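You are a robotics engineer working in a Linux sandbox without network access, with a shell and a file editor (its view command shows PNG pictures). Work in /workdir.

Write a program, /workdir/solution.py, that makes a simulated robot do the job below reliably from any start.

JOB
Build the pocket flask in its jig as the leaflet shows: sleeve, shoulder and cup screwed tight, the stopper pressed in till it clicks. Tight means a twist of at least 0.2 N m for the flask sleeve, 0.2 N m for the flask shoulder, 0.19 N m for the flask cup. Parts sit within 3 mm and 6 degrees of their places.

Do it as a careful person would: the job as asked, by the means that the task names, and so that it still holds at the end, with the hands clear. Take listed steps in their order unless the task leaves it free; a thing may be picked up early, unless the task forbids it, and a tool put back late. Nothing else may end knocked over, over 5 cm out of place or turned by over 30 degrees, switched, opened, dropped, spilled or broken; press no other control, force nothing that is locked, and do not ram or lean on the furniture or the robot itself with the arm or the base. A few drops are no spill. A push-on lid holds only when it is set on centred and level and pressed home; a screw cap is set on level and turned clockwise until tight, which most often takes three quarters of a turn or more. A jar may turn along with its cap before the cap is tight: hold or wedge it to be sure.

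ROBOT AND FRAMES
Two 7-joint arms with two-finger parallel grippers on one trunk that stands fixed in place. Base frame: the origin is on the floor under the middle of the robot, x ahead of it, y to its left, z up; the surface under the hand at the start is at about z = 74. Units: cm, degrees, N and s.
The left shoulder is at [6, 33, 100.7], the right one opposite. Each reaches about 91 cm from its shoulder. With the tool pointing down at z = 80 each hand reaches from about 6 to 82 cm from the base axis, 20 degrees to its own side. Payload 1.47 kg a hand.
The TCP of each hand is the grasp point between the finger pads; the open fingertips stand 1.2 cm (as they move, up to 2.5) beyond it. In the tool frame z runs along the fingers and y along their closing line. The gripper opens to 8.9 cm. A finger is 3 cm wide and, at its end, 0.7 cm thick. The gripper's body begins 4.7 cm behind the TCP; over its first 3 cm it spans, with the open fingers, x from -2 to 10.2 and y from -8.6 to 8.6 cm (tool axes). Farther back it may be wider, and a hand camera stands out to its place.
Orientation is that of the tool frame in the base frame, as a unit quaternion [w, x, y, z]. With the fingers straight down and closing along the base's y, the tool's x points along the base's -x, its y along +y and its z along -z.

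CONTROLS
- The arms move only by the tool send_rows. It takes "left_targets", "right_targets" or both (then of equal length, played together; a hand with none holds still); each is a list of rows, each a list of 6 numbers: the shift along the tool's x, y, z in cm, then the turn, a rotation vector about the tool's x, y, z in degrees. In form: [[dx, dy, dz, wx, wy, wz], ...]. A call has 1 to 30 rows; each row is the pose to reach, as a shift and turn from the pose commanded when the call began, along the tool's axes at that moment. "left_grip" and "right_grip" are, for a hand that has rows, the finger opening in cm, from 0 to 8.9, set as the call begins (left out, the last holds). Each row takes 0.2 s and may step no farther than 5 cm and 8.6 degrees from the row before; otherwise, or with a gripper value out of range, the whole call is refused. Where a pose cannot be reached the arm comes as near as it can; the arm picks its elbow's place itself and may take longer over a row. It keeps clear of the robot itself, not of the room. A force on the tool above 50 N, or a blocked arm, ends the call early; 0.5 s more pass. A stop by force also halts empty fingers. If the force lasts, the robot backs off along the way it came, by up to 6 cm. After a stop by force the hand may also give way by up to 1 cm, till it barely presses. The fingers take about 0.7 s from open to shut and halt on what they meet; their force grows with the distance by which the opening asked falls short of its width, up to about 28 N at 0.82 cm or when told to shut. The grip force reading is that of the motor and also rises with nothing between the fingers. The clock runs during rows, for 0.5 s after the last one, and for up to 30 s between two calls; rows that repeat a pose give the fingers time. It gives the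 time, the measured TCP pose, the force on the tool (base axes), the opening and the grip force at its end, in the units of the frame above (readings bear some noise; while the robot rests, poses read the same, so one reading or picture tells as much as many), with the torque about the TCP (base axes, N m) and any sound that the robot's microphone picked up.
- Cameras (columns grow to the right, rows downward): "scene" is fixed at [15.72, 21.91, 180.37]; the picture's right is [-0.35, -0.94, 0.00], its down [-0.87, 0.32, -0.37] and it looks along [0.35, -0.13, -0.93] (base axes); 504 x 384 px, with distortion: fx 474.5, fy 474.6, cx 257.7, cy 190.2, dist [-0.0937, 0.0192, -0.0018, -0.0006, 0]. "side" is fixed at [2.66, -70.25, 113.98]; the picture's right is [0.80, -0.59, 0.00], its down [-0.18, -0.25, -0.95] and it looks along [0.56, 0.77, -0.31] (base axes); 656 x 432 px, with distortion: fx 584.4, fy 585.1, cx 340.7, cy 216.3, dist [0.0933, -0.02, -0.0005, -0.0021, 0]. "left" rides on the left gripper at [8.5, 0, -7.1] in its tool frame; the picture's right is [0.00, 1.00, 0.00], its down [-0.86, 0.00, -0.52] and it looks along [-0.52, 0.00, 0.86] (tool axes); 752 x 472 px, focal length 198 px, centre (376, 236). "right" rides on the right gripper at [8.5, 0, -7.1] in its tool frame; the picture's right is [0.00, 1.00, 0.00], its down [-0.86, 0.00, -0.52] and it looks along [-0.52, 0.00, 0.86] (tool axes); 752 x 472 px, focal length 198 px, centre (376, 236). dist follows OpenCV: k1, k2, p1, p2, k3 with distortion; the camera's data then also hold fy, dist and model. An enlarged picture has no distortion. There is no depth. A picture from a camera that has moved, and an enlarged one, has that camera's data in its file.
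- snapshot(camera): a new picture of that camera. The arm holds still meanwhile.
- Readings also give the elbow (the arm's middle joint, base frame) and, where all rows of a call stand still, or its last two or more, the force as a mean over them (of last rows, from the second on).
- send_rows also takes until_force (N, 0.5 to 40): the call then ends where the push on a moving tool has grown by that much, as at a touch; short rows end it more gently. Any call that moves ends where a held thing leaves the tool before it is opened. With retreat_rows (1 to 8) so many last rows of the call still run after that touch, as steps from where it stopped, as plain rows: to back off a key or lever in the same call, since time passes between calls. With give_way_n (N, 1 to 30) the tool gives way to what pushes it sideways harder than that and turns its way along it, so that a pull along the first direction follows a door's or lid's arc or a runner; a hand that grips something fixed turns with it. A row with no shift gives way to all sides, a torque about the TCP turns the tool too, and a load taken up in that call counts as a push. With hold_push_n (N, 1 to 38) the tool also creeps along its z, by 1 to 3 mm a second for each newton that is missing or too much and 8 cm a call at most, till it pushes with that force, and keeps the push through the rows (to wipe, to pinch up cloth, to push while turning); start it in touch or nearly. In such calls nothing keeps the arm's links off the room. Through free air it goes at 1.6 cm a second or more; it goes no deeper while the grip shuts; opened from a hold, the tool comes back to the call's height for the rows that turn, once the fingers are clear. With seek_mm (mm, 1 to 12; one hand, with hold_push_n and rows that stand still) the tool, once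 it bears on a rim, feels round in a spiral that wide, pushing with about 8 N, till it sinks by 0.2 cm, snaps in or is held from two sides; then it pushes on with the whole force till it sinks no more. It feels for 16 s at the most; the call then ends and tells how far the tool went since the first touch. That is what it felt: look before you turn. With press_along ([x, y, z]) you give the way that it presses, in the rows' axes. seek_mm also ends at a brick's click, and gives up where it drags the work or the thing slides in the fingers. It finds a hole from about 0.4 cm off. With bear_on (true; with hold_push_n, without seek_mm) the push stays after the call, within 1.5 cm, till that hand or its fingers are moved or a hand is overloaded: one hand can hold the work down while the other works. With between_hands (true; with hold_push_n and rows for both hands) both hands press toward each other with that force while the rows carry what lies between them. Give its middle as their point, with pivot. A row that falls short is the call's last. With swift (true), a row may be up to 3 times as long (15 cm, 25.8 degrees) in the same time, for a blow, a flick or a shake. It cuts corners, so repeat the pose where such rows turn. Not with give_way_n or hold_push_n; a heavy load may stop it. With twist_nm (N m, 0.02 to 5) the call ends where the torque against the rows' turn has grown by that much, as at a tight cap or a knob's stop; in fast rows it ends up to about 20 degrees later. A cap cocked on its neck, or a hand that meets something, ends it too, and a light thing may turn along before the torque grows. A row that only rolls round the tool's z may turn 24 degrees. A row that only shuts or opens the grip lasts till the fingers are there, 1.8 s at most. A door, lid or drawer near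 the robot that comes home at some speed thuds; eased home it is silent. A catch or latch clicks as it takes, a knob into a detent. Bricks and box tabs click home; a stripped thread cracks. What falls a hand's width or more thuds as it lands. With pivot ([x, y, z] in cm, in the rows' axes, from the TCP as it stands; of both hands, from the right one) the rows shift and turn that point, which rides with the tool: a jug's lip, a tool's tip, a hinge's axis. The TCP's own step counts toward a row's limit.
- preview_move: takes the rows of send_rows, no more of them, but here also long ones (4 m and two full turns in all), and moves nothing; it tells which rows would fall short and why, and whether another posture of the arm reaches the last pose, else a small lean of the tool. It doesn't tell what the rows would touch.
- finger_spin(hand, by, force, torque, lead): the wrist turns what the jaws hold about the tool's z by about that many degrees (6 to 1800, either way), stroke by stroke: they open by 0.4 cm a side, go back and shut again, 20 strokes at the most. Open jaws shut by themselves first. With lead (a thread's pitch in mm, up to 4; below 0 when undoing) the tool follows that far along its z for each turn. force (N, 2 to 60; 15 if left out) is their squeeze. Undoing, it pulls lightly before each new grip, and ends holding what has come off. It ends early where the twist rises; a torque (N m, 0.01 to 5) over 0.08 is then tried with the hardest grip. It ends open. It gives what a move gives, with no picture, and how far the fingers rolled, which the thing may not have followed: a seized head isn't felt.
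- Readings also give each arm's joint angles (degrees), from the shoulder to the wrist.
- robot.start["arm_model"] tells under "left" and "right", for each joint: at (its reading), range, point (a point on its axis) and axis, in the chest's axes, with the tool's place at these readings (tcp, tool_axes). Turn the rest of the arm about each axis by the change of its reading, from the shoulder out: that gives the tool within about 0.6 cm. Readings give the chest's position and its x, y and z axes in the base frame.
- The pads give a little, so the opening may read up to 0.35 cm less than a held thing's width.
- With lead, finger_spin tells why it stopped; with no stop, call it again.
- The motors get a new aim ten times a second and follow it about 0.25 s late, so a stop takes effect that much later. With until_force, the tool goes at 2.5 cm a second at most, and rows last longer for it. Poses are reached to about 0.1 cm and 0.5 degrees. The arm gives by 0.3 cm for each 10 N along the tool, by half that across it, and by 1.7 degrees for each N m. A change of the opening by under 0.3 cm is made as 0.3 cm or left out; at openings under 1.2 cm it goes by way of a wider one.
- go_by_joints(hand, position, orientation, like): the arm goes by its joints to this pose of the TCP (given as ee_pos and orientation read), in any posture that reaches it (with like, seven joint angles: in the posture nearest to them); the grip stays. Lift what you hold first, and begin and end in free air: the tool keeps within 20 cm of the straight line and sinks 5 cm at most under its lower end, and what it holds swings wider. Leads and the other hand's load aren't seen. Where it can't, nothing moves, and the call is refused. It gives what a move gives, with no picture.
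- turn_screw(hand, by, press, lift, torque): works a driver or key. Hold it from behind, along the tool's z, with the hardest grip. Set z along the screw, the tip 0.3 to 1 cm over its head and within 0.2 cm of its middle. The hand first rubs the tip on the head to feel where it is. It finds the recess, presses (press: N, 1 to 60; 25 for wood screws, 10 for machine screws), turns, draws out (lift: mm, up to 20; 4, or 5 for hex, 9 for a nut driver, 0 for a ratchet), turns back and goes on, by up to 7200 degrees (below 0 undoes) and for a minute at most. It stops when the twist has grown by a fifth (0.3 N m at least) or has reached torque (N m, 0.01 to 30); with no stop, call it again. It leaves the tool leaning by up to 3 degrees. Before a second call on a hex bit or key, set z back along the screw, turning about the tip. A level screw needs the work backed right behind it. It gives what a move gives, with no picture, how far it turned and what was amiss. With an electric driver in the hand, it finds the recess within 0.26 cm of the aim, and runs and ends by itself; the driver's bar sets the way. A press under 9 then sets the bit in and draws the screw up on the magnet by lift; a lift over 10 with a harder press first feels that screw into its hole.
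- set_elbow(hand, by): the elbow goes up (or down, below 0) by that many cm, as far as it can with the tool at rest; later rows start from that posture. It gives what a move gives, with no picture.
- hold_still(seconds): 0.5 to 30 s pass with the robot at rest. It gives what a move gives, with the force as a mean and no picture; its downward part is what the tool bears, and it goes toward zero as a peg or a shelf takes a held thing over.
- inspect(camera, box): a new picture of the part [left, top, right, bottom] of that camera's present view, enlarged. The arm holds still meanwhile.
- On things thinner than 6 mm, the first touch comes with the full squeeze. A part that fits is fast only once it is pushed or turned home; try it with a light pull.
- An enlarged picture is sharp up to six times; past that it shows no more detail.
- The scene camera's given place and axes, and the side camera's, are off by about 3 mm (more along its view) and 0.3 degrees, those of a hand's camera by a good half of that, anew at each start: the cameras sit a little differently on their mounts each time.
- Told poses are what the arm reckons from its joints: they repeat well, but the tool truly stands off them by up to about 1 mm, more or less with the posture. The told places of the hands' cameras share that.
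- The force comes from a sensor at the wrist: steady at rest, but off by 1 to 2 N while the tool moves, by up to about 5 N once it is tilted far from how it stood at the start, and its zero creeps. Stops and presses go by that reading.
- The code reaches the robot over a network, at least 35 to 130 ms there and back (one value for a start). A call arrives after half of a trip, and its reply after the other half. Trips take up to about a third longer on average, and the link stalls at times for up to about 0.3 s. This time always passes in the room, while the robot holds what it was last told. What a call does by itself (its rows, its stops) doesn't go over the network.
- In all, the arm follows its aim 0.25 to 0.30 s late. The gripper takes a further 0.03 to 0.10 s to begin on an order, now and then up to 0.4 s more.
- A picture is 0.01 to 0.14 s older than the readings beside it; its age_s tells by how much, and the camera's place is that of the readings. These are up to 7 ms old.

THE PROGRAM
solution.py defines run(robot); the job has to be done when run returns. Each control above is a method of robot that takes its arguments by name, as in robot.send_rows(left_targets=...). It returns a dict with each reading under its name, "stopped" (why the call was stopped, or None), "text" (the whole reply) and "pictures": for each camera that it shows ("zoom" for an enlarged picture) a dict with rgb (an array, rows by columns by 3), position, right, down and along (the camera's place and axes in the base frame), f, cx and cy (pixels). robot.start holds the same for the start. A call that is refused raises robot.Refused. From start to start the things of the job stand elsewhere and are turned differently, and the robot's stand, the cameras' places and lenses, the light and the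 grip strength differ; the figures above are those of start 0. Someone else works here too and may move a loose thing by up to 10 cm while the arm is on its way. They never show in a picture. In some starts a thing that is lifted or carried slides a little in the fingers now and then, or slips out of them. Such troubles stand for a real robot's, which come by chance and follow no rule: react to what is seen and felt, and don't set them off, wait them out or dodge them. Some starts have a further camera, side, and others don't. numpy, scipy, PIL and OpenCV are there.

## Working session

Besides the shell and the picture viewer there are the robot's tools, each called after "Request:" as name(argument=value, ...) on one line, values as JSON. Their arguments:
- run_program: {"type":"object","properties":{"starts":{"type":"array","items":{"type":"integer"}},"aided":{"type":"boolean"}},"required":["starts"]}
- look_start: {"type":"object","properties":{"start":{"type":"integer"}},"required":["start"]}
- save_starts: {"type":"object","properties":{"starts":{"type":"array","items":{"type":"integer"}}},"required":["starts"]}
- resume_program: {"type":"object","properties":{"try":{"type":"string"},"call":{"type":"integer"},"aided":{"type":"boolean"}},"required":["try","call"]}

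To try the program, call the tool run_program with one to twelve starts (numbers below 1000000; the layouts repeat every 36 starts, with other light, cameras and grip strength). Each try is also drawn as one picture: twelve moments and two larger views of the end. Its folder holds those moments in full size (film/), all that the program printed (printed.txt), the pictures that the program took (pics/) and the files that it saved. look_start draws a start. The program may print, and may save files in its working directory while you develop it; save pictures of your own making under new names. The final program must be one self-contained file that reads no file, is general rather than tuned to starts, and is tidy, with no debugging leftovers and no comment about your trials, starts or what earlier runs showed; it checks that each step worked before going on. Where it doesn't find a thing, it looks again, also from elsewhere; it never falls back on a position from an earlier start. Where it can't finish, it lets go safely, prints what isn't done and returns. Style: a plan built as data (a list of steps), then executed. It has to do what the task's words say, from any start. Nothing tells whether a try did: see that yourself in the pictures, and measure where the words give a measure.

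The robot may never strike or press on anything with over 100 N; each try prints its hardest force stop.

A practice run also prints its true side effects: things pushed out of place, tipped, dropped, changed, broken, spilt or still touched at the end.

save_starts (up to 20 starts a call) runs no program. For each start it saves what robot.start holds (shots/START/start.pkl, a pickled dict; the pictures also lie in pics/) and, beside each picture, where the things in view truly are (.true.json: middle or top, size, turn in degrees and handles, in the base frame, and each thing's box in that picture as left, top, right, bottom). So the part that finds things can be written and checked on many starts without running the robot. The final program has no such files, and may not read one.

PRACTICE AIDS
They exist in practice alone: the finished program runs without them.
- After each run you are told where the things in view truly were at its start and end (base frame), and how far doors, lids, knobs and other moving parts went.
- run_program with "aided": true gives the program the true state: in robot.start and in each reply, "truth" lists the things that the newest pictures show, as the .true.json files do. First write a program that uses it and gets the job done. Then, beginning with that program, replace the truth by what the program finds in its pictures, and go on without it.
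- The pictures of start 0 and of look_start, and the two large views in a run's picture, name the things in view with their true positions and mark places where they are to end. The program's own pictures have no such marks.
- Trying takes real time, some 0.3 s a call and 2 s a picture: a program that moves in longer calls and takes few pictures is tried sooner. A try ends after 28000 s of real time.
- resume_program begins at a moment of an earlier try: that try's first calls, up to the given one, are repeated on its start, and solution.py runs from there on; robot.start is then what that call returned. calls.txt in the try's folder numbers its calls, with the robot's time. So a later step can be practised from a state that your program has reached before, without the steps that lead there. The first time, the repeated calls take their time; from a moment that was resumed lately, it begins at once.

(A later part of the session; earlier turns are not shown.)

View /workdir/m.png

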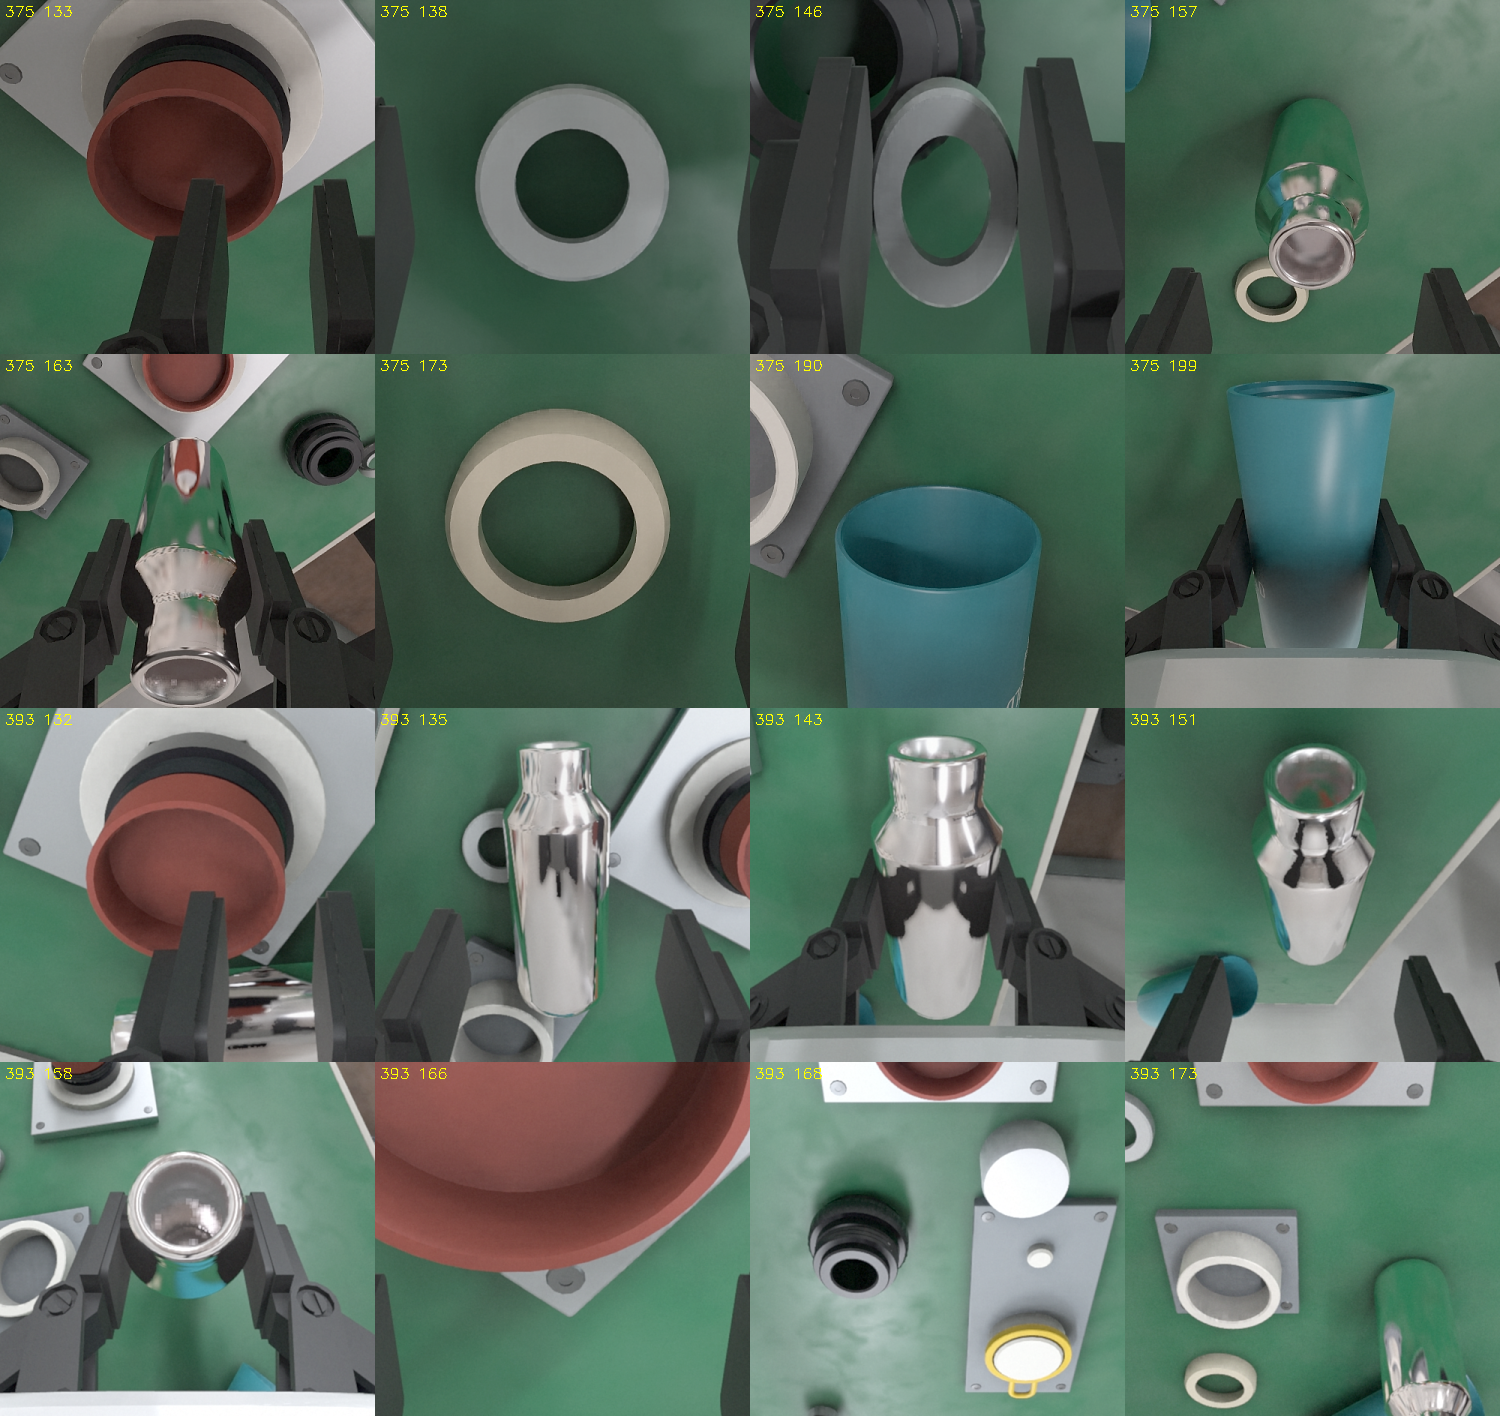

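```bash
cd /workdir; cmp solution.py runs/066_start380/solution.py && echo "identical to the tested file"; grep -nE "\.note\(|\.peek\(|pickle|open\(|truth|imwrite|TODO|debug|trial|earlier run" solution.py; python3 -m pyflakes solution.py 2>&1 | head; tail -22 solution.py
```

```text
identical to the tested file
python3.13: No module named pyflakes

PLAN = [
    Step(FOOT, JIG, seat=1.2, hold=1.1, sure=(-22, 0)),
    Step(SPRING, FOOT, seat=2.8, hold=1.0, early=0.65, slack=2.2, sure=(-8, 8)),
    Step(CUSHION, FOOT, seat=4.0, hold=1.1, wall=0.75),
    Step(LINER, CUSHION, seat=4.85, hold=8.0),
    Step(SPACER, LINER, seat=14.7, hold=0.2),
    Step(SLEEVE, JIG, seat=3.4, hold=11.0, early=0.55, twist=0.5),
    Step(SEAL, SPACER, seat=16.75, hold=0.2, early=0.7, soft=True, sure=(-15, 15)),
    Step(SHOULDER, SLEEVE, seat=16.1, hold=0.85, early=0.55, twist=0.5),
    Step(RING, SHOULDER, seat=17.9, hold=0.1, way_round=-90),
    Step(STOPPER, SHOULDER, seat=18.9, hold=1.4, early=0.1, pressed=True),
    Step(BEAKER, RING, seat=19.45, hold=1.0),
    Step(CUP, RING, seat=18.5, hold=0.9, early=0.55, twist=0.4),
]


def run(robot):
    builder = Builder(robot)
    left = builder.build(PLAN)
    builder.stand_back()
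    print("Not done: " + ", ".join(step.part.name for step in left) if left else "The flask is built.")
```

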